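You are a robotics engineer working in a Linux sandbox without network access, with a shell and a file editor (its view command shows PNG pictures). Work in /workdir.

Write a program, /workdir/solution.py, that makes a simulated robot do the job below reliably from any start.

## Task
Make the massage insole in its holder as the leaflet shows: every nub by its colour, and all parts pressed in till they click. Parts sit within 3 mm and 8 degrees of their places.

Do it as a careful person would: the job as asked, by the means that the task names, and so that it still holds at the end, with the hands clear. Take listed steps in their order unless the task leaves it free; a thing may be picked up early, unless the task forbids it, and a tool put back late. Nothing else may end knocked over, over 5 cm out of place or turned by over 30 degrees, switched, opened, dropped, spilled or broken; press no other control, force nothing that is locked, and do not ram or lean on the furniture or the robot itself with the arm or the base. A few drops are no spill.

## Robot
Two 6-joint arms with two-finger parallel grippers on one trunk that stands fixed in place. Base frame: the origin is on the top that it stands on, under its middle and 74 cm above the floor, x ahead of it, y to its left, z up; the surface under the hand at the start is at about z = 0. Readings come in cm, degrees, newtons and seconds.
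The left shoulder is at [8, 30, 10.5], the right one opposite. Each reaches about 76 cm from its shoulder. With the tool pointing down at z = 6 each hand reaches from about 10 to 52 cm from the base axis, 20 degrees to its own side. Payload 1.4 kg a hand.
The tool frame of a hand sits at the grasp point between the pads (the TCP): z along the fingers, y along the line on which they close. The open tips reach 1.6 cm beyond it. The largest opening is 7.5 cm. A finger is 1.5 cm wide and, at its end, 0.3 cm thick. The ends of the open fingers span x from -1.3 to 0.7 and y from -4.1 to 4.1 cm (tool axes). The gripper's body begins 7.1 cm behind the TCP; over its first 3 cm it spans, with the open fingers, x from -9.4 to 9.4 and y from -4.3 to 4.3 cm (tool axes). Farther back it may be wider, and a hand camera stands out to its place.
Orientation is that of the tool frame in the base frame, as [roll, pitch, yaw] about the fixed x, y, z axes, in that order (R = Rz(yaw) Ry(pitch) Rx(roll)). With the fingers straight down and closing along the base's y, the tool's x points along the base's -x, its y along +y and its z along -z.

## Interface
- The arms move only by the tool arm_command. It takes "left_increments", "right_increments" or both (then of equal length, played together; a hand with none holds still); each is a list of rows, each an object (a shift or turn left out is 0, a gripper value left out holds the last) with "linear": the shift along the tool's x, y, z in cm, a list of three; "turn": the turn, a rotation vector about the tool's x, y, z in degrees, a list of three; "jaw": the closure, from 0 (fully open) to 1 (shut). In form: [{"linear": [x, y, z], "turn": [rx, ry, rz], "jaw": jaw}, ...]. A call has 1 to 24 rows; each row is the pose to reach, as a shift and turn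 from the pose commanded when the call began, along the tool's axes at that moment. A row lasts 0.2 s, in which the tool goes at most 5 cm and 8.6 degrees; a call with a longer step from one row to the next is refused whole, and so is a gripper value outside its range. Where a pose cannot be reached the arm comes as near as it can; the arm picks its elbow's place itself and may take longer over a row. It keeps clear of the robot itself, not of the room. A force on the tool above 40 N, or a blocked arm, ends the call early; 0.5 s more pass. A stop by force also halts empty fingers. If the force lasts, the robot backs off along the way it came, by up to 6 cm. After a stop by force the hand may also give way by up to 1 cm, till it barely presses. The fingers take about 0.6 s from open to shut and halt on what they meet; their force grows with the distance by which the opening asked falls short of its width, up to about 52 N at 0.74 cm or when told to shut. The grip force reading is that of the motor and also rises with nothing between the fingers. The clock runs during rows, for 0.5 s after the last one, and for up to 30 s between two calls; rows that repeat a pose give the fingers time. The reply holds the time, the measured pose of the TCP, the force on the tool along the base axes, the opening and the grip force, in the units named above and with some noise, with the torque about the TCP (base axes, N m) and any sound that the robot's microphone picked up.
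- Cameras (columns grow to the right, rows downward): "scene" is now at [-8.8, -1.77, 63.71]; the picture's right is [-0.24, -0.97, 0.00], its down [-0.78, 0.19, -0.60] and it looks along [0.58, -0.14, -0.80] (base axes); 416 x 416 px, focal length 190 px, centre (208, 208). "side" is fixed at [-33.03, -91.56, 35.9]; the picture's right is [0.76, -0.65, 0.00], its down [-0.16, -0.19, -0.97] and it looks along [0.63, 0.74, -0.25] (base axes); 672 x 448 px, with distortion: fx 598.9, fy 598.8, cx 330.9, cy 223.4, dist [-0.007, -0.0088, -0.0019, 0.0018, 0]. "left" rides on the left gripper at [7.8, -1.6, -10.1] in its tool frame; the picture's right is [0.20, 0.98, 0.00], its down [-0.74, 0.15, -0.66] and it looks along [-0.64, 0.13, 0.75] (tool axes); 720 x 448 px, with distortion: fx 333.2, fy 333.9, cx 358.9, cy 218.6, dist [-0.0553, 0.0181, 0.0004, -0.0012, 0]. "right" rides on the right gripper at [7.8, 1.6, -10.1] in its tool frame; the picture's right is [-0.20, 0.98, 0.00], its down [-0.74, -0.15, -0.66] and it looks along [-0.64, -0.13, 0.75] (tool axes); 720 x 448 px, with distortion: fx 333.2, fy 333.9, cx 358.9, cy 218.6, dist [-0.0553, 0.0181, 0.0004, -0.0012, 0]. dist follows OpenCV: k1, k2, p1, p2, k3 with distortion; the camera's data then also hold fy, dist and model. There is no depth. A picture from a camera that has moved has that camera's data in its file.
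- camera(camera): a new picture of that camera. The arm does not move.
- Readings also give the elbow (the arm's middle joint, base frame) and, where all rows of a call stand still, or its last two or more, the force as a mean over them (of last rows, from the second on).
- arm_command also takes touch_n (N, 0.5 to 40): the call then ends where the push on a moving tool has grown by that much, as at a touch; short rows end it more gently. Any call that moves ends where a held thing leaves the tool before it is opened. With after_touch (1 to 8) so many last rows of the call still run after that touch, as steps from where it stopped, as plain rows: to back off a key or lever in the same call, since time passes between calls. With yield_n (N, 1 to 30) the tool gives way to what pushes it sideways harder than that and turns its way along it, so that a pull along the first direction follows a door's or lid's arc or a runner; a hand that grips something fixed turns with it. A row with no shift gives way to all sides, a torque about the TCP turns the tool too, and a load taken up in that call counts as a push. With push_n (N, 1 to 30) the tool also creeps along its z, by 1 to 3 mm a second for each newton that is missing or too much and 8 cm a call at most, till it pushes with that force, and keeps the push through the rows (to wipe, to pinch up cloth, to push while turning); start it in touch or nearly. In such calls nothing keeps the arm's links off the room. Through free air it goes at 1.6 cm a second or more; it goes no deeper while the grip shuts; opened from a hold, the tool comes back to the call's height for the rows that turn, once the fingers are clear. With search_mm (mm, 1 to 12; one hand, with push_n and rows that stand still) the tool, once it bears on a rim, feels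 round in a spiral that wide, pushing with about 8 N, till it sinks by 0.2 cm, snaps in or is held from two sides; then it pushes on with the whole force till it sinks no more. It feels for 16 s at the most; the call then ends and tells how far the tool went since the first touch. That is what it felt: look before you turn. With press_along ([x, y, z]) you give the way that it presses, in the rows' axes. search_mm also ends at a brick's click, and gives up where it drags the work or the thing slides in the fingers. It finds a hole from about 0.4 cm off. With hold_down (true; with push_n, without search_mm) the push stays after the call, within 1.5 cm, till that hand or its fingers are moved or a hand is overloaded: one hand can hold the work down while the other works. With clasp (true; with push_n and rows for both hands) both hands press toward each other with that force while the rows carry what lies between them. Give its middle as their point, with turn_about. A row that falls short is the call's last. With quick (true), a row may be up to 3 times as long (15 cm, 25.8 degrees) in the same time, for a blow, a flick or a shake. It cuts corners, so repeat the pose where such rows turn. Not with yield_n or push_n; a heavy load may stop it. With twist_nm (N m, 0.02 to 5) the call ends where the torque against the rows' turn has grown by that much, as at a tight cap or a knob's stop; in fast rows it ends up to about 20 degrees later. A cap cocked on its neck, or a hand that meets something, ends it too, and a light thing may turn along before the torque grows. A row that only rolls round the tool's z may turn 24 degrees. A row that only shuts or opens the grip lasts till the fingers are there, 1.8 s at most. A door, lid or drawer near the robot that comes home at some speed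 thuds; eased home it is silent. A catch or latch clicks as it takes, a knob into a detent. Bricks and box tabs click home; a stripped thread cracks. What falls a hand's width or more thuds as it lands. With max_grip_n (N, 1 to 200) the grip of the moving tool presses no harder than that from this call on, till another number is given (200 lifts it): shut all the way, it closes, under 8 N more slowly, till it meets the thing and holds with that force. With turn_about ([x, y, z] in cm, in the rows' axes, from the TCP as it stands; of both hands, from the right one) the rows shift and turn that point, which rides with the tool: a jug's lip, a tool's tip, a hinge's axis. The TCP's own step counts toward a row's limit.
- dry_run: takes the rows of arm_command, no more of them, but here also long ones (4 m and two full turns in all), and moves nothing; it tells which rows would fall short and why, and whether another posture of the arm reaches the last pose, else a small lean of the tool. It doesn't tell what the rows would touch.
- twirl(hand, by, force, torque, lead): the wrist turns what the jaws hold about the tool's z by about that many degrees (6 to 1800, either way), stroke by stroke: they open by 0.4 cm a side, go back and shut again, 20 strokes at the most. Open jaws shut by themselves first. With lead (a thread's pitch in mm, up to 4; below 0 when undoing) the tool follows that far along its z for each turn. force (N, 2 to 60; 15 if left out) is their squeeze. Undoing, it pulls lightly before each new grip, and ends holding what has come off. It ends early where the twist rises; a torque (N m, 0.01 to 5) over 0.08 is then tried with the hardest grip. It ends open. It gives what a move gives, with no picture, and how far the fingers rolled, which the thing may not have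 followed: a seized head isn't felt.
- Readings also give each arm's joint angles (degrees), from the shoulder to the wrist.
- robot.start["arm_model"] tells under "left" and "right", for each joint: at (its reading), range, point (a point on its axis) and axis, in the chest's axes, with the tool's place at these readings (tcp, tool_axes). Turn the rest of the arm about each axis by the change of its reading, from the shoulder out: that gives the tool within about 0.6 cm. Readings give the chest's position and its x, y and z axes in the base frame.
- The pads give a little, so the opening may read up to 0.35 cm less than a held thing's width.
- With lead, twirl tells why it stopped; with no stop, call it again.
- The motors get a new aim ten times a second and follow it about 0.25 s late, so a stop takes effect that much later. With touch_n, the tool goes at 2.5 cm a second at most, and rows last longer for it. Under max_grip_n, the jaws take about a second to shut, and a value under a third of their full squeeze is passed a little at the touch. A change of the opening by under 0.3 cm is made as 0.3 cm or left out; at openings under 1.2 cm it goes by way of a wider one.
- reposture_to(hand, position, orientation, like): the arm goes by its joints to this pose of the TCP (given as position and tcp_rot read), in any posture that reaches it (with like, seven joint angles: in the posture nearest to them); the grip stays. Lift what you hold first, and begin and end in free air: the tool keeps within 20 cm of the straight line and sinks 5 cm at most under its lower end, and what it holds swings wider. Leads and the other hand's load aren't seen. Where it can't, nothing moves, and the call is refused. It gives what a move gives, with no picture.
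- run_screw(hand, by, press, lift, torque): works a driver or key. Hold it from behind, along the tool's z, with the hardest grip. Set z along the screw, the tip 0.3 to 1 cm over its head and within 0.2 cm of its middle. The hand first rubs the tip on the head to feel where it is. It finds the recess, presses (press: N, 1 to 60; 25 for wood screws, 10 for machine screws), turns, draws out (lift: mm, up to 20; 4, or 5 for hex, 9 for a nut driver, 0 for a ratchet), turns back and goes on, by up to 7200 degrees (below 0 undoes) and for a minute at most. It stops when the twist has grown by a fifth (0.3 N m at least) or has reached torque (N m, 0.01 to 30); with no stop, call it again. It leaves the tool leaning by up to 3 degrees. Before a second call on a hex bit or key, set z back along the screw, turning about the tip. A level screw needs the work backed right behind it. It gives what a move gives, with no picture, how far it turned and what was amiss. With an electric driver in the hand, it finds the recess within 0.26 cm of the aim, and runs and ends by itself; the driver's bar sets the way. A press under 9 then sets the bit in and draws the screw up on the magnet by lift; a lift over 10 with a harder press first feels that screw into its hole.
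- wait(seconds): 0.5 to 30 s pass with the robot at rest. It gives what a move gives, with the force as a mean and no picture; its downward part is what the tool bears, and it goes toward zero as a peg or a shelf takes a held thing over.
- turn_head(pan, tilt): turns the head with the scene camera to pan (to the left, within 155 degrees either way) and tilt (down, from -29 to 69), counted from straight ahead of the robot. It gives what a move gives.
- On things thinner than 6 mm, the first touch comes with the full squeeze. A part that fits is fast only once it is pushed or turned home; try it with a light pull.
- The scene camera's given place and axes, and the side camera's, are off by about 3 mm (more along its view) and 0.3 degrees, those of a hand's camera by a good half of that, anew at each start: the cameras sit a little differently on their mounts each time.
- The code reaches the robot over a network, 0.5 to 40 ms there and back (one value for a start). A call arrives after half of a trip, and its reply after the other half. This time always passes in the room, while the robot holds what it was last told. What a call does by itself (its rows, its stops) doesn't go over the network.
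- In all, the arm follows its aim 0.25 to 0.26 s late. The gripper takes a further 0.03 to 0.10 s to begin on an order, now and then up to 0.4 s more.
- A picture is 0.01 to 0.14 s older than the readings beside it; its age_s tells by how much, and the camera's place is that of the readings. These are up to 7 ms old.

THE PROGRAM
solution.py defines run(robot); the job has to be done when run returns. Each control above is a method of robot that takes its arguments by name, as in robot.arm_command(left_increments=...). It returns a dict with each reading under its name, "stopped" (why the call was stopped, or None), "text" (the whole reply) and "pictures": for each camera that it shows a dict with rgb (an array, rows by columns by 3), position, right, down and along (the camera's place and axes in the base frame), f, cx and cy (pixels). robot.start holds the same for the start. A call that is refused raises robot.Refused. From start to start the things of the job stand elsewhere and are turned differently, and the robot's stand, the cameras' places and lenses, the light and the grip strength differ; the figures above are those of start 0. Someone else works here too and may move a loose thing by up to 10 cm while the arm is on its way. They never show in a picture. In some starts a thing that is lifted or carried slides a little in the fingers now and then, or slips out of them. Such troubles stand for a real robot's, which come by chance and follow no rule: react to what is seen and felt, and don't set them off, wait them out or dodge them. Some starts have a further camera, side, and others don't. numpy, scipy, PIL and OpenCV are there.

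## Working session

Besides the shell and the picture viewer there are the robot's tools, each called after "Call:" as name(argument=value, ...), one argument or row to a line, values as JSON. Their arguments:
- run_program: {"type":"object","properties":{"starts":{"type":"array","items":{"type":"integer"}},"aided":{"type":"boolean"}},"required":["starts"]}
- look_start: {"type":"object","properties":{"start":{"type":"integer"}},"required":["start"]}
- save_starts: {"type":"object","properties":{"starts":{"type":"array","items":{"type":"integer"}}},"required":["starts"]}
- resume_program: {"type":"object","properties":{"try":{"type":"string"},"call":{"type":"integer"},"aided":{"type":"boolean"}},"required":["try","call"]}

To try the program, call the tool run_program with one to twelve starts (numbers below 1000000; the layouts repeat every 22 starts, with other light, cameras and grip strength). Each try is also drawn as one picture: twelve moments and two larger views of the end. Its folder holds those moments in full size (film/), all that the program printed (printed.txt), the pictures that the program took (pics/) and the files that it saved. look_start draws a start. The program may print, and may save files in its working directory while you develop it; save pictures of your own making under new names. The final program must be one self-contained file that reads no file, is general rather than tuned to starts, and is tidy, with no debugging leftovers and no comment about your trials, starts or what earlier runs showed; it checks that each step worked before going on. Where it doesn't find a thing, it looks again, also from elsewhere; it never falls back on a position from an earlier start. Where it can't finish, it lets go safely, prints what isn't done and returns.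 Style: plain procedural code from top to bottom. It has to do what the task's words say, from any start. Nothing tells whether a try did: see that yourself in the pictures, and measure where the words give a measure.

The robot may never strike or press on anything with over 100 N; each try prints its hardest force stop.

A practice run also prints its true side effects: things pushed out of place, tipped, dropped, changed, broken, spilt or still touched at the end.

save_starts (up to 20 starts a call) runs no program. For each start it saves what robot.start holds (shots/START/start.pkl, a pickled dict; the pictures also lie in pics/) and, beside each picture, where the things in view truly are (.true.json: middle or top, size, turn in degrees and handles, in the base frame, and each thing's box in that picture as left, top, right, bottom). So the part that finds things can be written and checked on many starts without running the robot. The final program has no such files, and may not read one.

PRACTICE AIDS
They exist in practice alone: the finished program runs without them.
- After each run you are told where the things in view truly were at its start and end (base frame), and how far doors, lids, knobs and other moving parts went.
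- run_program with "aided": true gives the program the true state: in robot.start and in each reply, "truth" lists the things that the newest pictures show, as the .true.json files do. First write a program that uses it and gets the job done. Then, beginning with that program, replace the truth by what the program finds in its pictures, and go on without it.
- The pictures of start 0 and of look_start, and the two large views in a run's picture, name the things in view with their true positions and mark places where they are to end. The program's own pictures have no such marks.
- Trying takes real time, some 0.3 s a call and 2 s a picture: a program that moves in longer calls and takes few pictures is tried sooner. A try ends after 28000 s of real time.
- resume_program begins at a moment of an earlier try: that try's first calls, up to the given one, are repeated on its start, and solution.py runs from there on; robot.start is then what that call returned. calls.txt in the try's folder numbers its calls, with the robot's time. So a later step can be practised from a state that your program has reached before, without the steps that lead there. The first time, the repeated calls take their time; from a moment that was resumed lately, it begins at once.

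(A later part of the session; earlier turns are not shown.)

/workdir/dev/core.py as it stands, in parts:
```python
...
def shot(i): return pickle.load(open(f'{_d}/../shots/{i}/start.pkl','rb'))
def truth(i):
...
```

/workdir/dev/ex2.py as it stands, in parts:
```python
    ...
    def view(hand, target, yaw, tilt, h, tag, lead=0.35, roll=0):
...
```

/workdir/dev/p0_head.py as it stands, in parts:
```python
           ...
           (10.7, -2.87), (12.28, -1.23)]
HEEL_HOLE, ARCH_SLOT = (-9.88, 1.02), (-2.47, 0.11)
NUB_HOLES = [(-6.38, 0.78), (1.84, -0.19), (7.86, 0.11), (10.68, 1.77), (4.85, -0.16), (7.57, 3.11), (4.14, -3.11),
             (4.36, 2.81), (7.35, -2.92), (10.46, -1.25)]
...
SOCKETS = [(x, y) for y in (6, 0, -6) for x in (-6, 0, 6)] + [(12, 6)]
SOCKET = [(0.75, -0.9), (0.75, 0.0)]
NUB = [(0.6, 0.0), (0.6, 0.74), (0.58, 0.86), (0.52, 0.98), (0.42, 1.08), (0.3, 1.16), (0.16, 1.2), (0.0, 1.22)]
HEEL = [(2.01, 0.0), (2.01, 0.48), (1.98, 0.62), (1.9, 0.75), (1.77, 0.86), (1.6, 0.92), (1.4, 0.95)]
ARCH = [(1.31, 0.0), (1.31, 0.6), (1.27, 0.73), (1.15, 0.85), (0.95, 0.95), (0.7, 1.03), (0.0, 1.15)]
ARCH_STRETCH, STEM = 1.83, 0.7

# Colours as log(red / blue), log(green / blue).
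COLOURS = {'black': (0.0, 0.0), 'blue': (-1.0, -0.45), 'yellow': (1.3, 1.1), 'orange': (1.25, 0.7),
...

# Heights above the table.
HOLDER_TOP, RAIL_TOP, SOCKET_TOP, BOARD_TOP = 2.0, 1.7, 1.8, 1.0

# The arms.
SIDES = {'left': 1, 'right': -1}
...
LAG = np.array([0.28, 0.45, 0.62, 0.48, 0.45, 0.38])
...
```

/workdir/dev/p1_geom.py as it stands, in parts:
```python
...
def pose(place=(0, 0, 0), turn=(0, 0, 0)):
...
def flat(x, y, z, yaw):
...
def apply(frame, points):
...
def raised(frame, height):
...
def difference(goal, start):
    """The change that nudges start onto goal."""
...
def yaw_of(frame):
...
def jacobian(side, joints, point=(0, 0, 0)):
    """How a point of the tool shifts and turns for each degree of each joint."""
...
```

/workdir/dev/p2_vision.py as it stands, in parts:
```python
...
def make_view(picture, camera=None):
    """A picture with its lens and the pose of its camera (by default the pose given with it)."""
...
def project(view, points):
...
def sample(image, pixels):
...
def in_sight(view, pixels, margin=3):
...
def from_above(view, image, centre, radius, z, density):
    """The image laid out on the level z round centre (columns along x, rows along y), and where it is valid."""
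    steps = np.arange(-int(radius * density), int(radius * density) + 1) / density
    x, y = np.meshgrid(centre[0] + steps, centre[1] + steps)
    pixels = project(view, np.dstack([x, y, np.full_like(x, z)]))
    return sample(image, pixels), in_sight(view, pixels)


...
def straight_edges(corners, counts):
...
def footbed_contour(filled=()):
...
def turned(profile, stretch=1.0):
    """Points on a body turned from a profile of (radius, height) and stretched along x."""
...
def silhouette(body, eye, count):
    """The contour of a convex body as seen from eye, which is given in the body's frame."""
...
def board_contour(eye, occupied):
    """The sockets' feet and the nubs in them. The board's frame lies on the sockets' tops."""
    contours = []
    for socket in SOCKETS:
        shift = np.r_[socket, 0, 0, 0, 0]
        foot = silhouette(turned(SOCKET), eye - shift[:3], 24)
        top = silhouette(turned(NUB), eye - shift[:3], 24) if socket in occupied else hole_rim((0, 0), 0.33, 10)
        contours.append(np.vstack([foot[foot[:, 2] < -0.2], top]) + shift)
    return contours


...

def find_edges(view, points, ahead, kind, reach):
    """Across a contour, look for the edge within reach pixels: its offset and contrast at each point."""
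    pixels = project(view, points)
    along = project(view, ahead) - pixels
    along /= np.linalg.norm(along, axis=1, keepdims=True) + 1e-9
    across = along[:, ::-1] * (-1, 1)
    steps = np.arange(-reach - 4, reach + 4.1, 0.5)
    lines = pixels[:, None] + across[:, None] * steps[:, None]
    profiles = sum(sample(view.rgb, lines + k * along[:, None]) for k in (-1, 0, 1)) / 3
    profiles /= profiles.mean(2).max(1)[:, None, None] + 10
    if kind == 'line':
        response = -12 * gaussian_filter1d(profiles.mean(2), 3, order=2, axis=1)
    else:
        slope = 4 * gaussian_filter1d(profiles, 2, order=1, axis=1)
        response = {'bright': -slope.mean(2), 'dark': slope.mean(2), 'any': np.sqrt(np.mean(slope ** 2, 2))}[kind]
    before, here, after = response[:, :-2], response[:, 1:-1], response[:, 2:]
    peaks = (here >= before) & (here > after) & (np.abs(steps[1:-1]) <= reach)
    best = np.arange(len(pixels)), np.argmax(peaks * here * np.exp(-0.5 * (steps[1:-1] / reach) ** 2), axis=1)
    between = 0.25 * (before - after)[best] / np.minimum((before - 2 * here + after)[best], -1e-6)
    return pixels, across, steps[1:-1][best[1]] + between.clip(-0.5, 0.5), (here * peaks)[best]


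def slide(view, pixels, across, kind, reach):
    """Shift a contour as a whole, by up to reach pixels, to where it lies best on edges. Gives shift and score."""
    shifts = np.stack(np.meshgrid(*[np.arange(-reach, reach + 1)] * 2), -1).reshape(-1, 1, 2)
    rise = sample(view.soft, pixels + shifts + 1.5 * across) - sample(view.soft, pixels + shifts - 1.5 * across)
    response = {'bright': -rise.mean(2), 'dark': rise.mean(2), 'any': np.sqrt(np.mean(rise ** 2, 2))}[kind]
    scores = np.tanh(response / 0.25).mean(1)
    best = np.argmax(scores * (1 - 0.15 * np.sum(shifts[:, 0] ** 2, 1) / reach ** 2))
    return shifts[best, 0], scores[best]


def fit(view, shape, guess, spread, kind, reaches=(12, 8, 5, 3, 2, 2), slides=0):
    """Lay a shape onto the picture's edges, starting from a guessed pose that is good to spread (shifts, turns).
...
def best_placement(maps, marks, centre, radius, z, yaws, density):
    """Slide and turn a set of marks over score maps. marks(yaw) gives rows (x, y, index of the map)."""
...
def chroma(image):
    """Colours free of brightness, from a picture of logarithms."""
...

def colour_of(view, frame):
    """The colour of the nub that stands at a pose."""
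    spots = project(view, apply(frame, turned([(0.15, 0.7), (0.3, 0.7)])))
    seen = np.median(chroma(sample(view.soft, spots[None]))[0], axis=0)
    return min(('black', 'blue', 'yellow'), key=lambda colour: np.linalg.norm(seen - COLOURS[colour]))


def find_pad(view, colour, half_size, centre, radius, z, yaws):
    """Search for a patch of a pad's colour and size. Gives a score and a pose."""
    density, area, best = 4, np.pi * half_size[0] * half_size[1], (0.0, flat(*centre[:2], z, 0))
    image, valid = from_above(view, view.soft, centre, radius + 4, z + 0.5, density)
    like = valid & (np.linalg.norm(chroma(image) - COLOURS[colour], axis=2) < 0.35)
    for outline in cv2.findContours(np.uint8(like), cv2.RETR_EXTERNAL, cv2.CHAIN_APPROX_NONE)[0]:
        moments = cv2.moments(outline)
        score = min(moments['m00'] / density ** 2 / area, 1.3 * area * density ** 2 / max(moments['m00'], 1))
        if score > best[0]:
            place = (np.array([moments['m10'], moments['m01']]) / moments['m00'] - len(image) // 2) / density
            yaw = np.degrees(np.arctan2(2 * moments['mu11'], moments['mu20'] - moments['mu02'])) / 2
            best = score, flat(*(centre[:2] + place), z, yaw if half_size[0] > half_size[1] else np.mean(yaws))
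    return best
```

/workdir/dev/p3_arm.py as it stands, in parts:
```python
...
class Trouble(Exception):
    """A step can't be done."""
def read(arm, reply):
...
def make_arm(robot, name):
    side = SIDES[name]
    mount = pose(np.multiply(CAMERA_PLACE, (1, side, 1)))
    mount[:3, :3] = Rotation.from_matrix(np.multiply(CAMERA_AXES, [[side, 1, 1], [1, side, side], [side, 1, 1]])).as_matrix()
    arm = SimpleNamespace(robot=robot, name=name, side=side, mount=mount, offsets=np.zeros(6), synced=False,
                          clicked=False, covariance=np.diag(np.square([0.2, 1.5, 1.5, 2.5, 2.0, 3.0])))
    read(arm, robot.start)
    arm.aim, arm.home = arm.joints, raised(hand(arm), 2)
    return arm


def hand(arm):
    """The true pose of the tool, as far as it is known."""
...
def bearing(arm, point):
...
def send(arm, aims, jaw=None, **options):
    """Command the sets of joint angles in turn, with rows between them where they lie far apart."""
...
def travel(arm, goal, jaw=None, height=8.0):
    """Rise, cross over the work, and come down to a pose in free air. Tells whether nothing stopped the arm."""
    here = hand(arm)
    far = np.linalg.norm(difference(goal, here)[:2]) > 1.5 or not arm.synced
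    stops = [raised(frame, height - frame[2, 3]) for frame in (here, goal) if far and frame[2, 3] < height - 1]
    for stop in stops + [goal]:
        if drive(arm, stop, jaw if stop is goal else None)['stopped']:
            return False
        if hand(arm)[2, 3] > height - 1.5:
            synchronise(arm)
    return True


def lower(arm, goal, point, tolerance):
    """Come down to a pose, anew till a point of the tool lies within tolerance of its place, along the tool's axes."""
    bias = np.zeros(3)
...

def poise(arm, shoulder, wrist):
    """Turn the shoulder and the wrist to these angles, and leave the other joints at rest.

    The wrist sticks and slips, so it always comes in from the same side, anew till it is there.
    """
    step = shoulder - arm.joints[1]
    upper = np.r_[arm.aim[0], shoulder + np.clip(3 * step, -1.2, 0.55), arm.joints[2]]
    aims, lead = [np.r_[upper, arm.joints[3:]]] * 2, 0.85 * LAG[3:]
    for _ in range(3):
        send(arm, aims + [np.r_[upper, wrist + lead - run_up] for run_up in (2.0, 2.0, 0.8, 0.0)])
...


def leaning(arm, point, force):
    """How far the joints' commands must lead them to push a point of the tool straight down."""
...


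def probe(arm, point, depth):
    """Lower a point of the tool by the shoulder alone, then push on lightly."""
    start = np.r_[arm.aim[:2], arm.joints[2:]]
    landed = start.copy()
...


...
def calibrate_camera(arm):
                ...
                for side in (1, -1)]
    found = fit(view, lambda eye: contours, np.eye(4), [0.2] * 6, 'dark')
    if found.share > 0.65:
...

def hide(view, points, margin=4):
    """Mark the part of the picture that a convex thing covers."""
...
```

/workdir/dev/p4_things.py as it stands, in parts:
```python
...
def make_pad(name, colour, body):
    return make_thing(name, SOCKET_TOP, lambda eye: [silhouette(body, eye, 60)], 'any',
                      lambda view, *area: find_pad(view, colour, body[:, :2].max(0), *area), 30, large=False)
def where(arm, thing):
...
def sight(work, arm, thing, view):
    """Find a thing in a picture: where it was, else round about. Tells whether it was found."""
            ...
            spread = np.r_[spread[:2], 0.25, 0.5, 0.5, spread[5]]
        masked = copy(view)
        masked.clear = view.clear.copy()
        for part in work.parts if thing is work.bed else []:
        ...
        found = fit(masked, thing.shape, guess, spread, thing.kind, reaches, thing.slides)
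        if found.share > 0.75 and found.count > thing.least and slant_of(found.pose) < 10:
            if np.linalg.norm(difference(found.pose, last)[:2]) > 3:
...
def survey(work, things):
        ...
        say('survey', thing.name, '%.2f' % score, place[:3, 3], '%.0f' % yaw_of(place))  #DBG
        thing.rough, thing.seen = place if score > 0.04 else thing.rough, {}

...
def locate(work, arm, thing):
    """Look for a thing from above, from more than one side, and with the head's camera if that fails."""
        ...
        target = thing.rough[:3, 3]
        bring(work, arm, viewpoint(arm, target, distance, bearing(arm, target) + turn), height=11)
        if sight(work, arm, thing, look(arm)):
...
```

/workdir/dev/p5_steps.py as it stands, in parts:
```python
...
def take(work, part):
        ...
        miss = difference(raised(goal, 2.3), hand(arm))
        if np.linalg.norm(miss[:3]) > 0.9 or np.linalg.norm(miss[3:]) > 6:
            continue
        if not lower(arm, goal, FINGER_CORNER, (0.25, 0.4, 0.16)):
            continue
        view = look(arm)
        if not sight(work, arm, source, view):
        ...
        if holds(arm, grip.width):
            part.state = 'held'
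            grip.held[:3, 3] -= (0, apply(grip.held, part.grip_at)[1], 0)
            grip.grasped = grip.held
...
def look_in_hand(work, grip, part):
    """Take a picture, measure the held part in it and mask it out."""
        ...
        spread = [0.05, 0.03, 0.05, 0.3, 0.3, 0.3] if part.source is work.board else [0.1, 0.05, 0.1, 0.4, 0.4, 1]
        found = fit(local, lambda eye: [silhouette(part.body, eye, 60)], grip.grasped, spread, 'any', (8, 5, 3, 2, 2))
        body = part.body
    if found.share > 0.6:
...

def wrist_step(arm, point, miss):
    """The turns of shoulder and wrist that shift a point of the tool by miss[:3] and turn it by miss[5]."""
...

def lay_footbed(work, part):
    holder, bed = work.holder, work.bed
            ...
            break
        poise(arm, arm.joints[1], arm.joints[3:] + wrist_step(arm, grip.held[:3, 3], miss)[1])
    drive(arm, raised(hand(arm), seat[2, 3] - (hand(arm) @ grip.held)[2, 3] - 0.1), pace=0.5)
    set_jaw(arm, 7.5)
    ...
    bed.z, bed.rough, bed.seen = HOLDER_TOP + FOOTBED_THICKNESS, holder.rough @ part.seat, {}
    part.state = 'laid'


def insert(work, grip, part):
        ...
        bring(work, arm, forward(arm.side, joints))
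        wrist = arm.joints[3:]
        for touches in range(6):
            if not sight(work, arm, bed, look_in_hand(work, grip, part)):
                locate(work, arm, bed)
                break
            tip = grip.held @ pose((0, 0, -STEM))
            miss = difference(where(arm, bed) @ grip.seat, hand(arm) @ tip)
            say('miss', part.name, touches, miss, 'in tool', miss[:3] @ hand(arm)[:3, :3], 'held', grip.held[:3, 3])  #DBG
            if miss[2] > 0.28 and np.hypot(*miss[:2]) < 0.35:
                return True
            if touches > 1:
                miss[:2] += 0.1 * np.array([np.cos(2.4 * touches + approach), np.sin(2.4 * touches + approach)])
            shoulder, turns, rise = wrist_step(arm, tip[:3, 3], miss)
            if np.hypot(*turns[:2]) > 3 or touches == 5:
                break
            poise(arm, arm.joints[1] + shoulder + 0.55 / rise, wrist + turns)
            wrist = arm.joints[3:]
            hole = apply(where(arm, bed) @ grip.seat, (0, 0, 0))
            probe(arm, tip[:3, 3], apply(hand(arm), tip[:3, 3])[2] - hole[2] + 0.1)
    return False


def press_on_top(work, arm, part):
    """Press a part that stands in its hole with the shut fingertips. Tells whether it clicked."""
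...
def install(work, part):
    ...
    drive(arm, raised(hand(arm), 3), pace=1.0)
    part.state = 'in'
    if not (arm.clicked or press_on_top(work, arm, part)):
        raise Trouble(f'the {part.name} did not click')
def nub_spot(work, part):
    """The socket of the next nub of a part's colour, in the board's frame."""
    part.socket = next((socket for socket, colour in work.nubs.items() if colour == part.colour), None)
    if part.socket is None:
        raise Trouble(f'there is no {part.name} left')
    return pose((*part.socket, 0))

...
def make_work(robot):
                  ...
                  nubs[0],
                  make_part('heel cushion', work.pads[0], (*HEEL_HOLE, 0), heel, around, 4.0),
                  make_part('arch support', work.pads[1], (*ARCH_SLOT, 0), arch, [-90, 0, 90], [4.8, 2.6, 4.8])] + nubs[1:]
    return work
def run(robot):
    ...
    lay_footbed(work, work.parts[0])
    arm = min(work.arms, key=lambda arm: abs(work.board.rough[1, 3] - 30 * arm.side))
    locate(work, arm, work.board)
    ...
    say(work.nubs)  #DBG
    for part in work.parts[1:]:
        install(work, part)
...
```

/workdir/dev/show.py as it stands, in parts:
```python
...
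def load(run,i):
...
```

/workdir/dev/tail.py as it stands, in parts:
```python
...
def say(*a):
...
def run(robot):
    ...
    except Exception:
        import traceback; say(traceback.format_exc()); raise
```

```bash
cd /workdir/dev; cat > ed.py <<'E'
def sub(f,a,b):
    s=open(f).read(); assert s.count(a)==1,(f,a,s.count(a)); open(f,'w').write(s.replace(a,b))
def between(f,a,b,new):
    s=open(f).read(); i=s.index(a); j=s.index(b,i) if b else len(s); open(f,'w').write(s[:i]+new+s[j:])
E
python3 - <<'E'
from ed import *
between('p0_head.py','# Colours as log','# Heights above','''# Colours as log(red / blue), log(green / blue), and the mix of red, green and blue in which each shade stands out.
COLOURS = {'black': (0.0, 0.0), 'blue': (-1.0, -0.45), 'yellow': (1.3, 1.1)}
SHADES = {'bright': (0.33, 0.33, 0.33), 'black': (-0.33, -0.33, -0.33), 'blue': (-0.7, 0.0, 0.7),
          'yellow': (0.3, 0.5, -0.8), 'orange': (0.9, -0.9, 0.0), 'green': (-0.9, 0.9, 0.0)}

''')
sub('p2_vision.py',"""        slope = 4 * gaussian_filter1d(profiles, 2, order=1, axis=1)
        response = {'bright': -slope.mean(2), 'dark': slope.mean(2), 'any': np.sqrt(np.mean(slope ** 2, 2))}[kind]
""","""        response = edge_strength(4 * gaussian_filter1d(profiles, 2, order=1, axis=1), kind)
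""")
sub('p2_vision.py',"""    response = {'bright': -rise.mean(2), 'dark': rise.mean(2), 'any': np.sqrt(np.mean(rise ** 2, 2))}[kind]
    scores = np.tanh(response / 0.25).mean(1)
""","""    scores = np.tanh(edge_strength(rise, kind) / 0.25).mean(1)
""")
sub('p2_vision.py',"def find_edges(",'''def edge_strength(rise, kind):
    """How much a rise in red, green and blue, going outward, looks like the edge of a thing of some shade."""
    return np.sqrt(np.mean(rise ** 2, -1)) if kind == 'any' else -rise @ SHADES[kind]


def find_edges(''')
sub('p3_arm.py',"[0.2] * 6, 'dark')","[0.2] * 6, 'black')")
between('p2_vision.py','def find_pad',None,'''def find_pad(view, colour, half_size, centre, radius, z, yaws):
    """Search for a patch of a pad's colour and size. Gives a score and a pose."""
    density = 5
    image, valid = from_above(view, view.soft, centre, radius + 5, z + 0.6, density)
    tint = np.where(valid, image @ SHADES[colour], np.nan)
    score = np.nan_to_num(np.clip((tint - np.nanmedian(np.r_[tint.ravel(), 0])) / 0.3, 0, 1)).astype(np.float32)
    rings = np.vstack([turned([(size, 0)])[::2] * (*half_size, 0) + (0, 0, size > 1) for size in (0.4, 0.8, 1.4)])
    return best_placement([1.5 * score, -2 * score], lambda yaw: apply(flat(0, 0, 0, yaw), rings), centre, radius, z,
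                          yaws if half_size[0] > half_size[1] + 0.1 else [np.mean(yaws)], density)
''')
sub('p4_things.py',"lambda eye: [silhouette(body, eye, 60)], 'any',","lambda eye: [silhouette(body, eye, 60)], colour,")
E
cat > q2.py <<'E'
from show import *
heel,arch=turned(HEEL),turned(ARCH,ARCH_STRETCH)
for i in range(26):
    v=make_view(shot(i)['pictures']['scene']); t=truth(i); o=[]
    for name,col,body in (('heel cushion','green',heel),('arch support','orange',arch)):
        t0=time.time(); sc,p=find_pad(v,col,body[:,:2].max(0),np.array([28.,0]),48,1.8,np.arange(-42,43,3))
        tt=[x for x in t if x['name']==name]
        o.append('%.2f %s %.0f'%(sc,p[:2,3]-tt[0]['centre'][:2] if tt else ('?',p[:2,3]),yaw_of(p)))
    print(i,o,'%.1f'%(time.time()-t0))
for k in (24,25,26,27):
    v=load('/workdir/runs/016_start3',k)
    sc,g=find_pad(v,'orange',arch[:,:2].max(0),np.array([36.,38]),18,1.8,np.arange(-42,43,2))
    f=fit(v,lambda e:[silhouette(arch,e,60)],g,[1,1,.25,.5,.5,3],'orange',(22,14,10,6,4,2,2)); print(sc,g[:3,3],yaw_of(g),f.share,f.pose[:3,3],yaw_of(f.pose))
E
python3 q2.py
```

```text
0 ['0.93 [0.1 0.5] 0', '0.74 [-0.1  0.4] 0'] 0.3
1 ['0.65 [ 42.6 -17.2] 0', '0.73 [-0.2  0.2] 9'] 0.3
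2 ['0.93 [-0.1 -0.1] 0', '0.65 [-0.4 -0.2] -42'] 0.3
3 ['0.66 [ 0.9 -0.5] 0', '0.68 [0.1 0.1] 9'] 0.3
4 ['0.54 [ 41.5 -17. ] 0', '0.65 [-0.5 -0.4] -18'] 0.3
5 ['0.60 [ 42.6 -13.7] 0', '0.71 [-0.6 -0.3] -9'] 0.3
6 ['0.89 [ 0.3 -0.2] 0', '0.74 [-0.1 -0.2] 9'] 0.4
7 ['0.86 [0.2 0.2] 0', '0.72 [-0.2  0.2] 9'] 0.3
8 ['0.60 [ 43.6 -20.6] 0', '0.68 [-0.6  0. ] -9'] 0.3
9 ['0.83 [-0.2 -1.7] 0', '0.69 [-0.6 -1.5] -9'] 0.3
10 ['0.91 [0.3 0.4] 0', '0.69 [-0.1  0.5] 18'] 0.3
11 ['0.57 [ 41.4 -17.4] 0', '0.66 [0.2 0.4] -18'] 0.3
12 ['0.76 [ 0.3 -0.3] 0', '0.69 [-0.1  0.2] 9'] 0.3
13 ['0.66 [ 42.3 -18.2] 0', '0.71 [-0.5  0.4] -9'] 0.3
14 ['0.87 [ 0.5 -0.1] 0', '0.68 [-0.1 -0.1] 18'] 0.3
15 ['0.88 [0.5 0.3] 0', '0.73 [-0.1  0.5] 18'] 0.3
16 ['0.72 [ 0.6 -0.3] 0', '0.73 [0.  0.3] 9'] 0.3
17 ['0.93 [ 0.3 -0.8] 0', '0.74 [-0.1 -0.7] 18'] 0.3
18 ['0.68 [ 0.7 -0.4] 0', '0.67 [-0.1  0. ] -18'] 0.3
19 ['0.88 [0.3 0.3] 0', '0.69 [-0.1  0.4] 18'] 0.3
20 ['0.92 [0.5 0.7] 0', '0.78 [0.4 0.8] 9'] 0.3
21 ['0.92 [ 0.  -0.1] 0', '0.74 [-0.2 -0.1] 9'] 0.4
22 ['0.95 [-0.3 -0.5] 0', '0.77 [-0.7 -0.4] 9'] 0.4
23 ['0.58 [ 43.6 -16.6] 0', '0.67 [0.  0.8] -18'] 0.3
24 ['0.90 [ 0.3 -0.1] 0', '0.68 [-0.2  0. ] 42'] 0.3
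25 ["0.58 ('?', array([25.4, 38. ])) 0", '0.64 [-0.7  0.5] 18'] 0.3
0.9700185987684462 [36.4 39.6  1.8] 2.0 1.0 [37.04 39.58  1.53] -1.2068934049800089
0.8844952759919343 [36.8 39.2  1.8] 8.0 1.0 [37.24 39.46  1.8 ] 0.16025386667776223
0.9735296743887442 [36.4 39.6  1.8] 2.0 1.0 [37.11 39.66  1.52] -0.9160451949671187
0.9770399022985388 [36.2 39.8  1.8] -4.0 0.9 [37.1  39.6   1.37] -1.6579396129463444
```

```bash
cd /workdir/dev; cat > q3.py <<'E'
from show import *
import re
heel,arch,nub=turned(HEEL),turned(ARCH,ARCH_STRETCH),turned(NUB)
parts=[('black',nub,NUB_HOLES[0]),('green',heel,HEEL_HOLE),('orange',arch,ARCH_SLOT)]+[(c,nub,h) for c,h in zip(3*['black']+3*['blue']+3*['yellow'],NUB_HOLES[1:])]
data=[]
for s in (1,0,6):
    run=f'/workdir/runs/016_start{s}'; n=-1
    for l in open(run+'/log.txt'):
        if l.startswith('INSTALL'): n+=1
        m=re.match(r'  fit (\d+) bright n (\d+) share (\S+) at \[(.*?)\] yaw (\S+) slant (\S+)',l)
        if m and n>=1 and int(m[2])>90 and float(m[3])>.9 and float(m[6])<3:
            v=load(run,int(m[1])); g=flat(*map(float,m[4].split()),float(m[5]))
            w=copy(v); w.clear=v.clear.copy()
            for c,b,h in parts[:n]: hide(w,apply(g@pose((*h,0)),b),6)
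            f=fit(w,lambda e:footbed_contour(),g,[.5,.5,.5,2,2,2],'bright')
            if f.share>.9: data.append((s,int(m[1]),n,f.pose))
pickle.dump(data,open('seated.pkl','wb'))
E
python3 q3.py; cat > q4.py <<'E'
from show import *
heel,arch,nub=turned(HEEL),turned(ARCH,ARCH_STRETCH),turned(NUB)
parts=[('black',nub,NUB_HOLES[0]),('green',heel,HEEL_HOLE),('orange',arch,ARCH_SLOT)]+[(c,nub,h) for c,h in zip(3*['black']+3*['blue']+3*['yellow'],NUB_HOLES[1:])]
res={}
for s,i,n,P in pickle.load(open('seated.pkl','rb')):
    v=load(f'/workdir/runs/016_start{s}',i)
    for k,(c,b,h) in enumerate(parts[:n]):
        g=P@pose((*h,0)); w=copy(v); w.clear=v.clear.copy()
        for j,(c2,b2,h2) in enumerate(parts[:n]):
            if j!=k: hide(w,apply(P@pose((*h2,0)),b2),2)
        for kind in (c,'any'):
            f=fit(w,lambda e:[silhouette(b,e,60)],g,[.3,.3,.3,.01,.01,.5],kind,(5,3,2,2))
            if f.count>50:
                ray=g[:3,3]-v.camera[:3,3]; d=np.linalg.norm(ray); ray/=d; side=np.cross(ray,(0,0,1)); side/=np.linalg.norm(side); up=np.cross(side,ray)
                e=f.pose[:3,3]-g[:3,3]
                res.setdefault((c,kind,s),[]).append((e@ray/d*100,e@side,e@up,d,f.share))
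for k in sorted(res): a=np.array(res[k]); print(k,len(a),'ray%,side,up,dist,share',np.median(a,0),a.std(0))
E
python3 q4.py
```

```text
('black', 'any', 0) 9 ray%,side,up,dist,share [-1.39  0.   -0.   16.37  1.  ] [0.4  0.01 0.   1.28 0.  ]
('black', 'any', 1) 16 ray%,side,up,dist,share [-1.37  0.01 -0.   16.29  1.  ] [0.55 0.01 0.01 2.93 0.04]
('black', 'any', 6) 12 ray%,side,up,dist,share [-1.03  0.    0.   17.19  1.  ] [0.28 0.   0.01 5.35 0.02]
('black', 'black', 0) 9 ray%,side,up,dist,share [-1.4   0.   -0.   16.37  1.  ] [0.4  0.01 0.   1.28 0.  ]
('black', 'black', 1) 16 ray%,side,up,dist,share [-1.37  0.01 -0.   16.29  1.  ] [0.54 0.01 0.01 2.93 0.03]
('black', 'black', 6) 12 ray%,side,up,dist,share [-1.03  0.    0.   17.19  1.  ] [0.28 0.   0.01 5.35 0.02]
('blue', 'any', 0) 3 ray%,side,up,dist,share [-1.53  0.01  0.   16.4   1.  ] [0.2  0.   0.01 0.67 0.  ]
('blue', 'any', 1) 6 ray%,side,up,dist,share [-1.71  0.01  0.   13.04  1.  ] [0.14 0.01 0.   1.73 0.01]
('blue', 'any', 6) 5 ray%,side,up,dist,share [-1.13  0.01  0.01 15.9   1.  ] [0.35 0.01 0.02 6.75 0.  ]
('blue', 'blue', 0) 3 ray%,side,up,dist,share [-0.94  0.01  0.01 16.4   1.  ] [0.08 0.   0.01 0.67 0.  ]
('blue', 'blue', 1) 6 ray%,side,up,dist,share [-0.96  0.02  0.01 13.04  1.  ] [0.29 0.   0.   1.73 0.  ]
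('blue', 'blue', 6) 5 ray%,side,up,dist,share [-0.45  0.02  0.01 15.9   1.  ] [0.85 0.   0.02 6.75 0.  ]
('green', 'any', 0) 1 ray%,side,up,dist,share [-0.41  0.01  0.01 16.5   0.93] [0. 0. 0. 0. 0.]
('green', 'any', 6) 2 ray%,side,up,dist,share [-0.48  0.01  0.01 15.24  0.92] [0.04 0.   0.   0.63 0.  ]
('green', 'green', 0) 1 ray%,side,up,dist,share [ 0.06  0.01  0.01 16.5   0.95] [0. 0. 0. 0. 0.]
('green', 'green', 6) 2 ray%,side,up,dist,share [ 0.23  0.01  0.01 15.24  0.93] [0.19 0.   0.   0.63 0.  ]
('orange', 'any', 1) 3 ray%,side,up,dist,share [ 0.78  0.02  0.07 16.2   0.88] [0.06 0.02 0.01 0.68 0.01]
('orange', 'any', 6) 3 ray%,side,up,dist,share [ 0.5  -0.01  0.04 25.71  1.  ] [0.06 0.   0.01 0.58 0.  ]
('orange', 'orange', 1) 3 ray%,side,up,dist,share [ 1.28  0.05  0.06 16.2   0.88] [0.28 0.02 0.01 0.68 0.04]
('orange', 'orange', 6) 3 ray%,side,up,dist,share [ 2.26 -0.    0.06 25.71  0.98] [0.09 0.   0.01 0.58 0.01]
('yellow', 'any', 6) 1 ray%,side,up,dist,share [-0.77 -0.01 -0.01 29.9   1.  ] [0. 0. 0. 0. 0.]
('yellow', 'yellow', 6) 1 ray%,side,up,dist,share [ 2.43  0.01  0.03 29.9   1.  ] [0. 0. 0. 0. 0.]
```

```bash
cd /workdir/dev; cat > q5.py <<'E'
from show import *
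from scipy.optimize import least_squares
heel,arch,nub=turned(HEEL),turned(ARCH,ARCH_STRETCH),turned(NUB)
parts=[('black',nub,NUB_HOLES[0]),('green',heel,HEEL_HOLE),('orange',arch,ARCH_SLOT)]+[(c,nub,h) for c,h in zip(3*['black']+3*['blue']+3*['yellow'],NUB_HOLES[1:])]
obs={'green':[],'orange':[],'nub':[]}
for s,i,n,P in pickle.load(open('seated.pkl','rb')):
    v=load(f'/workdir/runs/016_start{s}',i)
    for k,(c,b,h) in enumerate(parts[:n]):
        g=P@pose((*h,0)); w=copy(v); w.clear=v.clear.copy()
        for j,(c2,b2,h2) in enumerate(parts[:n]):
            if j!=k: hide(w,apply(P@pose((*h2,0)),b2),2)
        eye=apply(np.linalg.inv(g),v.camera[:3,3]); r=silhouette(b,eye,60); ok=in_sight(w,project(w,apply(g,r[:,:3])),6); r=r[ok]
        if len(r)<20: continue
        p,ac,off,con=find_edges(w,apply(g,r[:,:3]),apply(g,r[:,:3]+.05*r[:,3:]),c,4); ok=con>.05
        if ok.sum()>15: obs[c if c in obs else 'nub'].append((SimpleNamespace(camera=np.linalg.inv(g)@v.camera,focal=v.focal,centre=v.centre,dist=v.dist),(p+ac*off[:,None])[ok],ac[ok]))
pickle.dump(obs,open('obs.pkl','wb'))
def support(v,body,p,ac):
    q=project(v,body); return (q@ac.T).max(0)-(p*ac).sum(1)
def dome(r,h0,h1,r1,e):
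    t=np.linspace(0,np.pi/2,7); return [(r,0)]+list(zip(r1+(r-r1)*np.cos(t)**e,h0+(h1-h0)*np.sin(t)**e))
for name,x0 in (('green',[2.01,.48,.95,1.4,1,1,0,0]),('orange',[1.31,.6,1.15,0.01,1,1.83,0,0]),('nub',[.6,.7,1.22,.01,1,1,0,0])):
    O=obs[name][:60]
    def mk(x): return turned(dome(*x[:5]),x[5])+(x[6],x[7],0)
    def res(x): return np.concatenate([support(v,mk(x),p,ac) for v,p,ac in O]+[(x-x0)*np.array([1,1,1,1,1,1 if name=='orange' else 1000,1,1])*3])
    b0={'green':heel,'orange':arch,'nub':nub}[name]; r0=np.concatenate([support(v,b0,p,ac) for v,p,ac in O])
    s=least_squares(res,x0,loss='soft_l1',f_scale=.3,diff_step=None,x_scale=.1)
    print(name,len(O),np.round(s.x,3).tolist(),'mad',np.median(abs(r0)),np.median(abs(s.fun[:-8])),np.round(dome(*s.x[:5]),2).tolist())
E
python3 q5.py
```

```text
green 8 [1.986, 0.423, 0.907, 1.201, 0.588, 1.0, -0.005, 0.005] mad 0.3543642510251672 0.1730633337945804 [[1.99, 0.0], [1.99, 0.42], [1.97, 0.64], [1.92, 0.75], [1.84, 0.82], [1.72, 0.87], [1.56, 0.9], [1.2, 0.91]]
orange 11 [1.262, 0.675, 1.221, -0.303, 0.909, 1.821, 0.018, 0.041] mad 1.2361025941856383 0.29344506194571807 [[1.26, 0.0], [1.26, 0.68], [1.21, 0.84], [1.07, 0.97], [0.84, 1.07], [0.53, 1.15], [0.15, 1.2], [-0.3, 1.22]]
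nub 60 [0.607, 0.522, 1.205, -0.228, 0.6, 1.0, 0.009, -0.005] mad 0.2425858398517562 0.19937458863785196 [[0.61, 0.0], [0.61, 0.52], [0.59, 0.83], [0.54, 0.97], [0.45, 1.08], [0.32, 1.15], [0.14, 1.19], [-0.23, 1.2]]
```

```bash
cd /workdir/dev; python3 - <<'E'
from ed import *
between('p0_head.py','NUB = [','ARCH_STRETCH, STEM','''NUB = [(0.607, 0.0), (0.607, 0.6), (0.59, 0.83), (0.54, 0.97), (0.45, 1.08), (0.32, 1.15), (0.14, 1.2)]
HEEL = [(1.99, 0.0), (1.99, 0.45), (1.97, 0.64), (1.92, 0.75), (1.84, 0.82), (1.72, 0.87), (1.56, 0.9)]
ARCH = [(1.27, 0.0), (1.27, 0.66), (1.21, 0.83), (1.07, 0.97), (0.84, 1.07), (0.53, 1.15), (0.0, 1.21)]
''')
sub('p0_head.py','= 1.83, 0.7','= 1.82, 0.7')
sub('p0_head.py','(-2.47, 0.11)','(-2.46, 0.13)')
sub('p0_head.py','SOCKET = [(0.75','BOARD_RIM = [(-11.5, -14, -0.8), (17.5, -14, -0.8), (17.5, 11, -0.8), (-11.5, 11, -0.8)]\nSOCKET = [(0.75')
sub('p2_vision.py',"return sample(image, pixels), in_sight(view, pixels)","return sample(image, pixels), in_sight(view, pixels) & (x < TABLE_DEPTH)")
sub('p0_head.py','# The arms.','# How far ahead the work may lie.\nTABLE_DEPTH = 54\n\n# The arms.')
E
cat > r2.py <<'E'
from show import *
import re
C=np.array(BOARD_RIM)
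for s in (0,1,3,6):
  run=f'/workdir/runs/016_start{s}'; res=[[] for _ in range(4)]
  for l in open(run+'/log.txt'):
    m=re.match(r'  fit (\d+) any n (\d+) share (\S+) at \[(.*?)\] yaw (\S+) slant (\S+)',l)
    if m and int(m[2])>140 and float(m[3])>.88 and float(m[6])<2:
        v=load(run,int(m[1])); g=flat(*map(float,m[4].split()),float(m[5]))
        f=fit(v,lambda e:board_contour(e,SOCKETS),g,[.3,.3,.3,2,2,2],'any',(6,4,3,2,2))
        eye=apply(np.linalg.inv(f.pose),v.camera[:3,3])
        for k in range(4):
            e=straight_edges([C[k],C[(k+1)%4]],[40]); px=project(v,apply(f.pose,e[:,:3])); ok=in_sight(v,px,8)
            n=np.c_[e[:,4],-e[:,3],0*e[:,0]]
            if ok.sum()<8 or (eye-e[0,:3])@n[0]>0: continue
            e=e[ok]; n=n[ok]
            p,ac,off,con=find_edges(v,apply(f.pose,e[:,:3]),apply(f.pose,e[:,:3]+.05*e[:,3:]),'any',8)
            sc=np.sum((project(v,apply(f.pose,e[:,:3]+.1*n))-p)*ac,1)/.1
            res[k].append((np.median(off/sc),np.median(con)))
  print(s,[(len(r),np.median(r,0),np.std(r,0)[0].round(2)) if r else None for r in res])
E
python3 r2.py
```

```text
0 [(19, array([-0.25,  0.17]), np.float64(0.06)), (13, array([-0.27,  0.16]), np.float64(0.04)), (7, array([-0.15,  0.18]), np.float64(0.02)), (14, array([-0.12,  0.09]), np.float64(0.03))]
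1 [(15, array([-0.22,  0.11]), np.float64(0.12)), (19, array([-0.33,  0.1 ]), np.float64(0.16)), (14, array([-0.14,  0.13]), np.float64(0.19)), (1, array([-0.12,  0.15]), np.float64(0.0))]
3 [None, (2, array([-0.28,  0.12]), np.float64(0.02)), (2, array([-0.13,  0.13]), np.float64(0.0)), None]
6 [(14, array([-0.22,  0.19]), np.float64(0.05)), (15, array([-0.28,  0.18]), np.float64(0.03)), (9, array([-0.11,  0.11]), np.float64(0.04)), (3, array([-0.06,  0.06]), np.float64(0.03))]
```

```bash
cd /workdir/dev; python3 - <<'E'
from ed import *
between('p0_head.py','BOARD_RIM','SOCKET = [(0.75','BOARD_RIM = [(-11.4, -13.77, -0.8), (17.22, -13.77, -0.8), (17.22, 10.87, -0.8), (-11.4, 10.87, -0.8)]\n')
sub('p2_vision.py','''    """The sockets' feet and the nubs in them. The board's frame lies on the sockets' tops."""
    contours = []
''','''    """The board's rim, the sockets' feet and the nubs in them. The board's frame lies on the sockets' tops."""
    contours = [straight_edges([BOARD_RIM[k - 1], BOARD_RIM[k]], [18]) for k in range(4)]
''')
between('p2_vision.py','def colour_of','def find_pad','''def colour_of(view, frame):
    """The colour of the nub that stands at a pose, or None if it is hidden."""
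    spots = project(view, apply(frame, turned([(0.15, 0.7), (0.3, 0.7)])))
    seen = np.median(chroma(sample(view.soft, spots[None]))[0], axis=0)
    if in_sight(view, spots).all():
        return min(COLOURS, key=lambda colour: np.linalg.norm(seen - COLOURS[colour]))


''')
between('p3_arm.py','def poise','def leaning','''def wrist_step(arm, tip, target):
    """The turns of the shoulder and the wrist's joints that take a frame on the tool to a place and heading."""
    slopes = jacobian(arm.side, arm.joints + arm.offsets, tip[:3, 3])[np.ix_([0, 1, 2, 5], [1, 3, 4, 5])]
    return np.linalg.solve(slopes, difference(target, hand(arm) @ tip)[[0, 1, 2, 5]])


def poise(arm, tip, target, height):
    """Hold a frame on the tool so that the shoulder alone would lower it by height onto the target.

    The wrist sticks and slips, so it always comes in from the same side, anew till it is there.
    """
    rise = jacobian(arm.side, arm.joints + arm.offsets, tip[:3, 3])[2, 1]
    lift = wrist_step(arm, tip, target)[0] + height / rise
    upper = arm.joints[:3] + (0, lift + np.clip(3 * lift, -1.2, 0.4), 0)
    aims = [np.r_[(arm.aim[:3] + upper) / 2, arm.joints[3:]], np.r_[upper, arm.joints[3:]]]
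    for attempt in range(4):
        wrist = arm.joints[3:] + wrist_step(arm, tip, target)[1:] + 0.85 * LAG[3:]
        send(arm, aims + [np.r_[upper, wrist - run_up] for run_up in (1.2, 1.8, 1.8, 1.2, 0.6, 0.0)])
        short = wrist_step(arm, tip, target)
        say('poise short', short, 'height %.2f' % (-short[0] * rise))  #DBG
        if np.hypot(*short[1:3]) < 0.16 + 0.04 * attempt or not arm.synced:
            return
        aims = []


''')
sub('p3_arm.py',"start = np.r_[arm.aim[:2], arm.joints[2:]]","start = np.r_[arm.joints[0], arm.aim[1], arm.joints[2:]]")
between('p5_steps.py','def wrist_step','def lay_footbed','')
sub('p5_steps.py',"        poise(arm, arm.joints[1], arm.joints[3:] + wrist_step(arm, grip.held[:3, 3], miss)[1])\n","        poise(arm, grip.held, raised(seat, 0.9), 0.7)\n")
between('p5_steps.py',"        wrist = arm.joints[3:]\n        for touches",'def press_on_top','''        for touches in range(6):
            if not sight(work, arm, bed, look_in_hand(work, grip, part)):
                locate(work, arm, bed)
                break
            tip, hole = grip.held @ pose((0, 0, -STEM)), where(arm, bed) @ grip.seat
            miss = difference(hole, hand(arm) @ tip)
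            say('miss', part.name, touches, miss, 'in tool', miss[:3] @ hand(arm)[:3, :3], 'held', grip.held[:3, 3])  #DBG
            if miss[2] > 0.4 and np.hypot(*miss[:2]) < 0.35:
                return True
            if np.hypot(*wrist_step(arm, tip, hole)[1:3]) > 3 or touches == 5:
                break
            if touches > 1:
                hole = hole @ flat(0, 0, 0, 137 * touches + 60 * approach) @ flat(0.1, 0, 0, -137 * touches - 60 * approach)
            poise(arm, tip, hole, 0.55)
            probe(arm, tip[:3, 3], (hand(arm) @ tip - hole)[2, 3] + 0.1)
    return False


''')
sub('p5_steps.py',"""        found = fit(local, lambda eye: [silhouette(part.body, eye, 60)], grip.grasped, spread, 'any', (8, 5, 3, 2, 2))
""","""        found = fit(local, lambda eye: [silhouette(part.body, eye, 60)], grip.grasped, spread, part.colour,
                    (8, 5, 3, 2, 2))
""")
sub('p5_steps.py',"heel, around, 4.0),","heel, around, 4.0, colour='green'),")
sub('p5_steps.py',"[4.8, 2.6, 4.8])]","[4.8, 2.6, 4.8], colour='orange')]")
sub('p5_steps.py',"""    part.socket = next((socket for socket, colour in work.nubs.items() if colour == part.colour), None)
    if part.socket is None:
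        raise Trouble(f'there is no {part.name} left')
""","""    sockets = [socket for colour in (part.colour, None) for socket in work.nubs if work.nubs[socket] == colour]
    if not sockets:
        raise Trouble(f'there is no {part.name} left')
    part.socket = sockets[0]
""")
sub('p5_steps.py',"""        if np.linalg.norm(miss[:3]) > 0.9 or np.linalg.norm(miss[3:]) > 6:
            continue
""","""        if np.linalg.norm(miss[:3]) > 0.9 or np.linalg.norm(miss[3:]) > 6:
            continue
        if source is work.board and work.nubs[part.socket] != part.colour:
            continue
""")
between('p5_steps.py',"    arm = min(work.arms, key=lambda arm: abs(work.board","    for part in work.parts[1:]","")
sub('p4_things.py',"""            return True
    return False


def survey""","""            for socket in work.nubs if thing is work.board else []:
                work.nubs[socket] = colour_of(view, found.pose @ pose((*socket, 0))) or work.nubs[socket]
            return True
    return False


def survey""")
sub('p4_things.py',"found.count > thing.least and","found.count > (thing.least if radius else 25) and")
sub('p4_things.py',"place if score > 0.04 else","place if score > 0.3 else")
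sub('p4_things.py',"""        masked = copy(view)
""","""        elif not radius and np.abs(arm.joints - thing.seen[arm.name][0]).max() < 8:
            spread = [0.15, 0.15, 0.1, 0.3, 0.3, 0.3]
        masked = copy(view)
""")
sub('p4_things.py',"bearing(arm, target) + turn), height=11)","bearing(arm, target) + turn), None if arm.loaded else 0.0, 11)")
sub('p3_arm.py',"clicked=False, covariance","clicked=False, loaded=False, covariance")
sub('p5_steps.py',"            part.state = 'held'\n","            part.state, arm.loaded = 'held', True\n")
sub('p5_steps.py',"    part.state = 'laid'\n","    part.state, arm.loaded = 'laid', False\n")
sub('p5_steps.py',"    part.state = 'in'\n","    part.state, arm.loaded = 'in', False\n")
s=open('tail.py').read()
s=s.replace("say(traceback.format_exc()); raise","say(traceback.format_exc()); print(traceback.format_exc()[-200:])")
open('tail.py','w').write(s)
E
./build.sh tail.py; cat > sum.py <<'E'
import sys,glob,re
for run in sorted(glob.glob(f'/workdir/runs/{sys.argv[1]}*'),key=lambda r:int(r.split('start')[1])):
    out=[]; t=0; looks=0; cur=None
    for l in open(run+'/log.txt'):
        m=re.match(r'  send t=(\S+)',l)
        if m: t=float(m[1])
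        if l.startswith('LOOK'): looks+=1
        if l.startswith('INSTALL'): out.append('| '+l.split()[1][:4]+':')
        if l.startswith('plan'): out.append('p')
        if l.startswith('poise'): out.append('.')
        if l.startswith('miss'): out.append(re.search(r' (\d+) \[',l)[1])
        if l.startswith('bed miss'): out.append('b')
        if l.startswith('pressed'): out.append('+' if 'True' in l else '-')
        if l.startswith('on top'): out.append('T+' if 'True' in l else 'T-')
        if l.startswith('NOTE'): out.append('<'+l[5:].strip()+'>')
        if 'stopped' in l: out.append('<STOP>')
        if 'heard' in l and not re.search(r'heard: snap\s*$',l): out.append('<'+l[l.index('heard'):].strip()[:30]+'>')
        if l.startswith('<run_path>') or re.match(r'\w*(Error|Refused)',l): out.append(' !! '+l.strip())
    print(run.split('/')[-1],'t=%.0f'%t,'looks',looks,''.join(out).replace('|',' |'))
E
python3 sum.py 016
```

```text
1057 ../solution.py
016_start0 t=424 looks 68 ppb | blac:pp0..1+ | heel:pp0...1...2..3-T+ | arch:pp0...1...2...3...4-T+ | blac:p0...1+ | blac:p0..1+ | blac:pp0.1+ | blue:pp0...1+ | blue:pp0.1+ | blue:p0...1+ | yell:pp0.1+ | yell:pp0.1+ | yell: !! <run_path>.Trouble: there is no yellow nub left
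016_start1 t=468 looks 81 ppb | blac:pp0.1...2.3...4.5+ | heel:pp0..1+ | arch:pp0...1.2.3+ | blac:p0...1...2...3.4.50...1.2+ | blac:p0...1+ | blac:p0...1.2+ | blue:pp0...1+ | blue:p0...1+ | blue:p0...1...2+ | yell:p0..1+ | yell:p0...1...2+ | yell:pppppppp !! <run_path>.Trouble: the yellow nub could not be picked up
016_start3 t=129 looks 27 ppb.b | blac:pp0...1.2+ | heel:pp0.1.2-T+ | arch:p !! <run_path>.Trouble: the arch support is not to be found
016_start6 t=408 looks 72 ppb..b.b | blac:ppp0...1+ | heel:pp0.1..2...3..4+ | arch:pp0...1...2...3+ | blac:pp0.1+ | blac:p0.1+ | blac:p0.1+ | blue:p0..1+ | blue:p0.1+ | blue:p0..1+ | yell:p0...1+ | yell:p0...0.0..1+ | yell: !! <run_path>.Trouble: there is no yellow nub left
```

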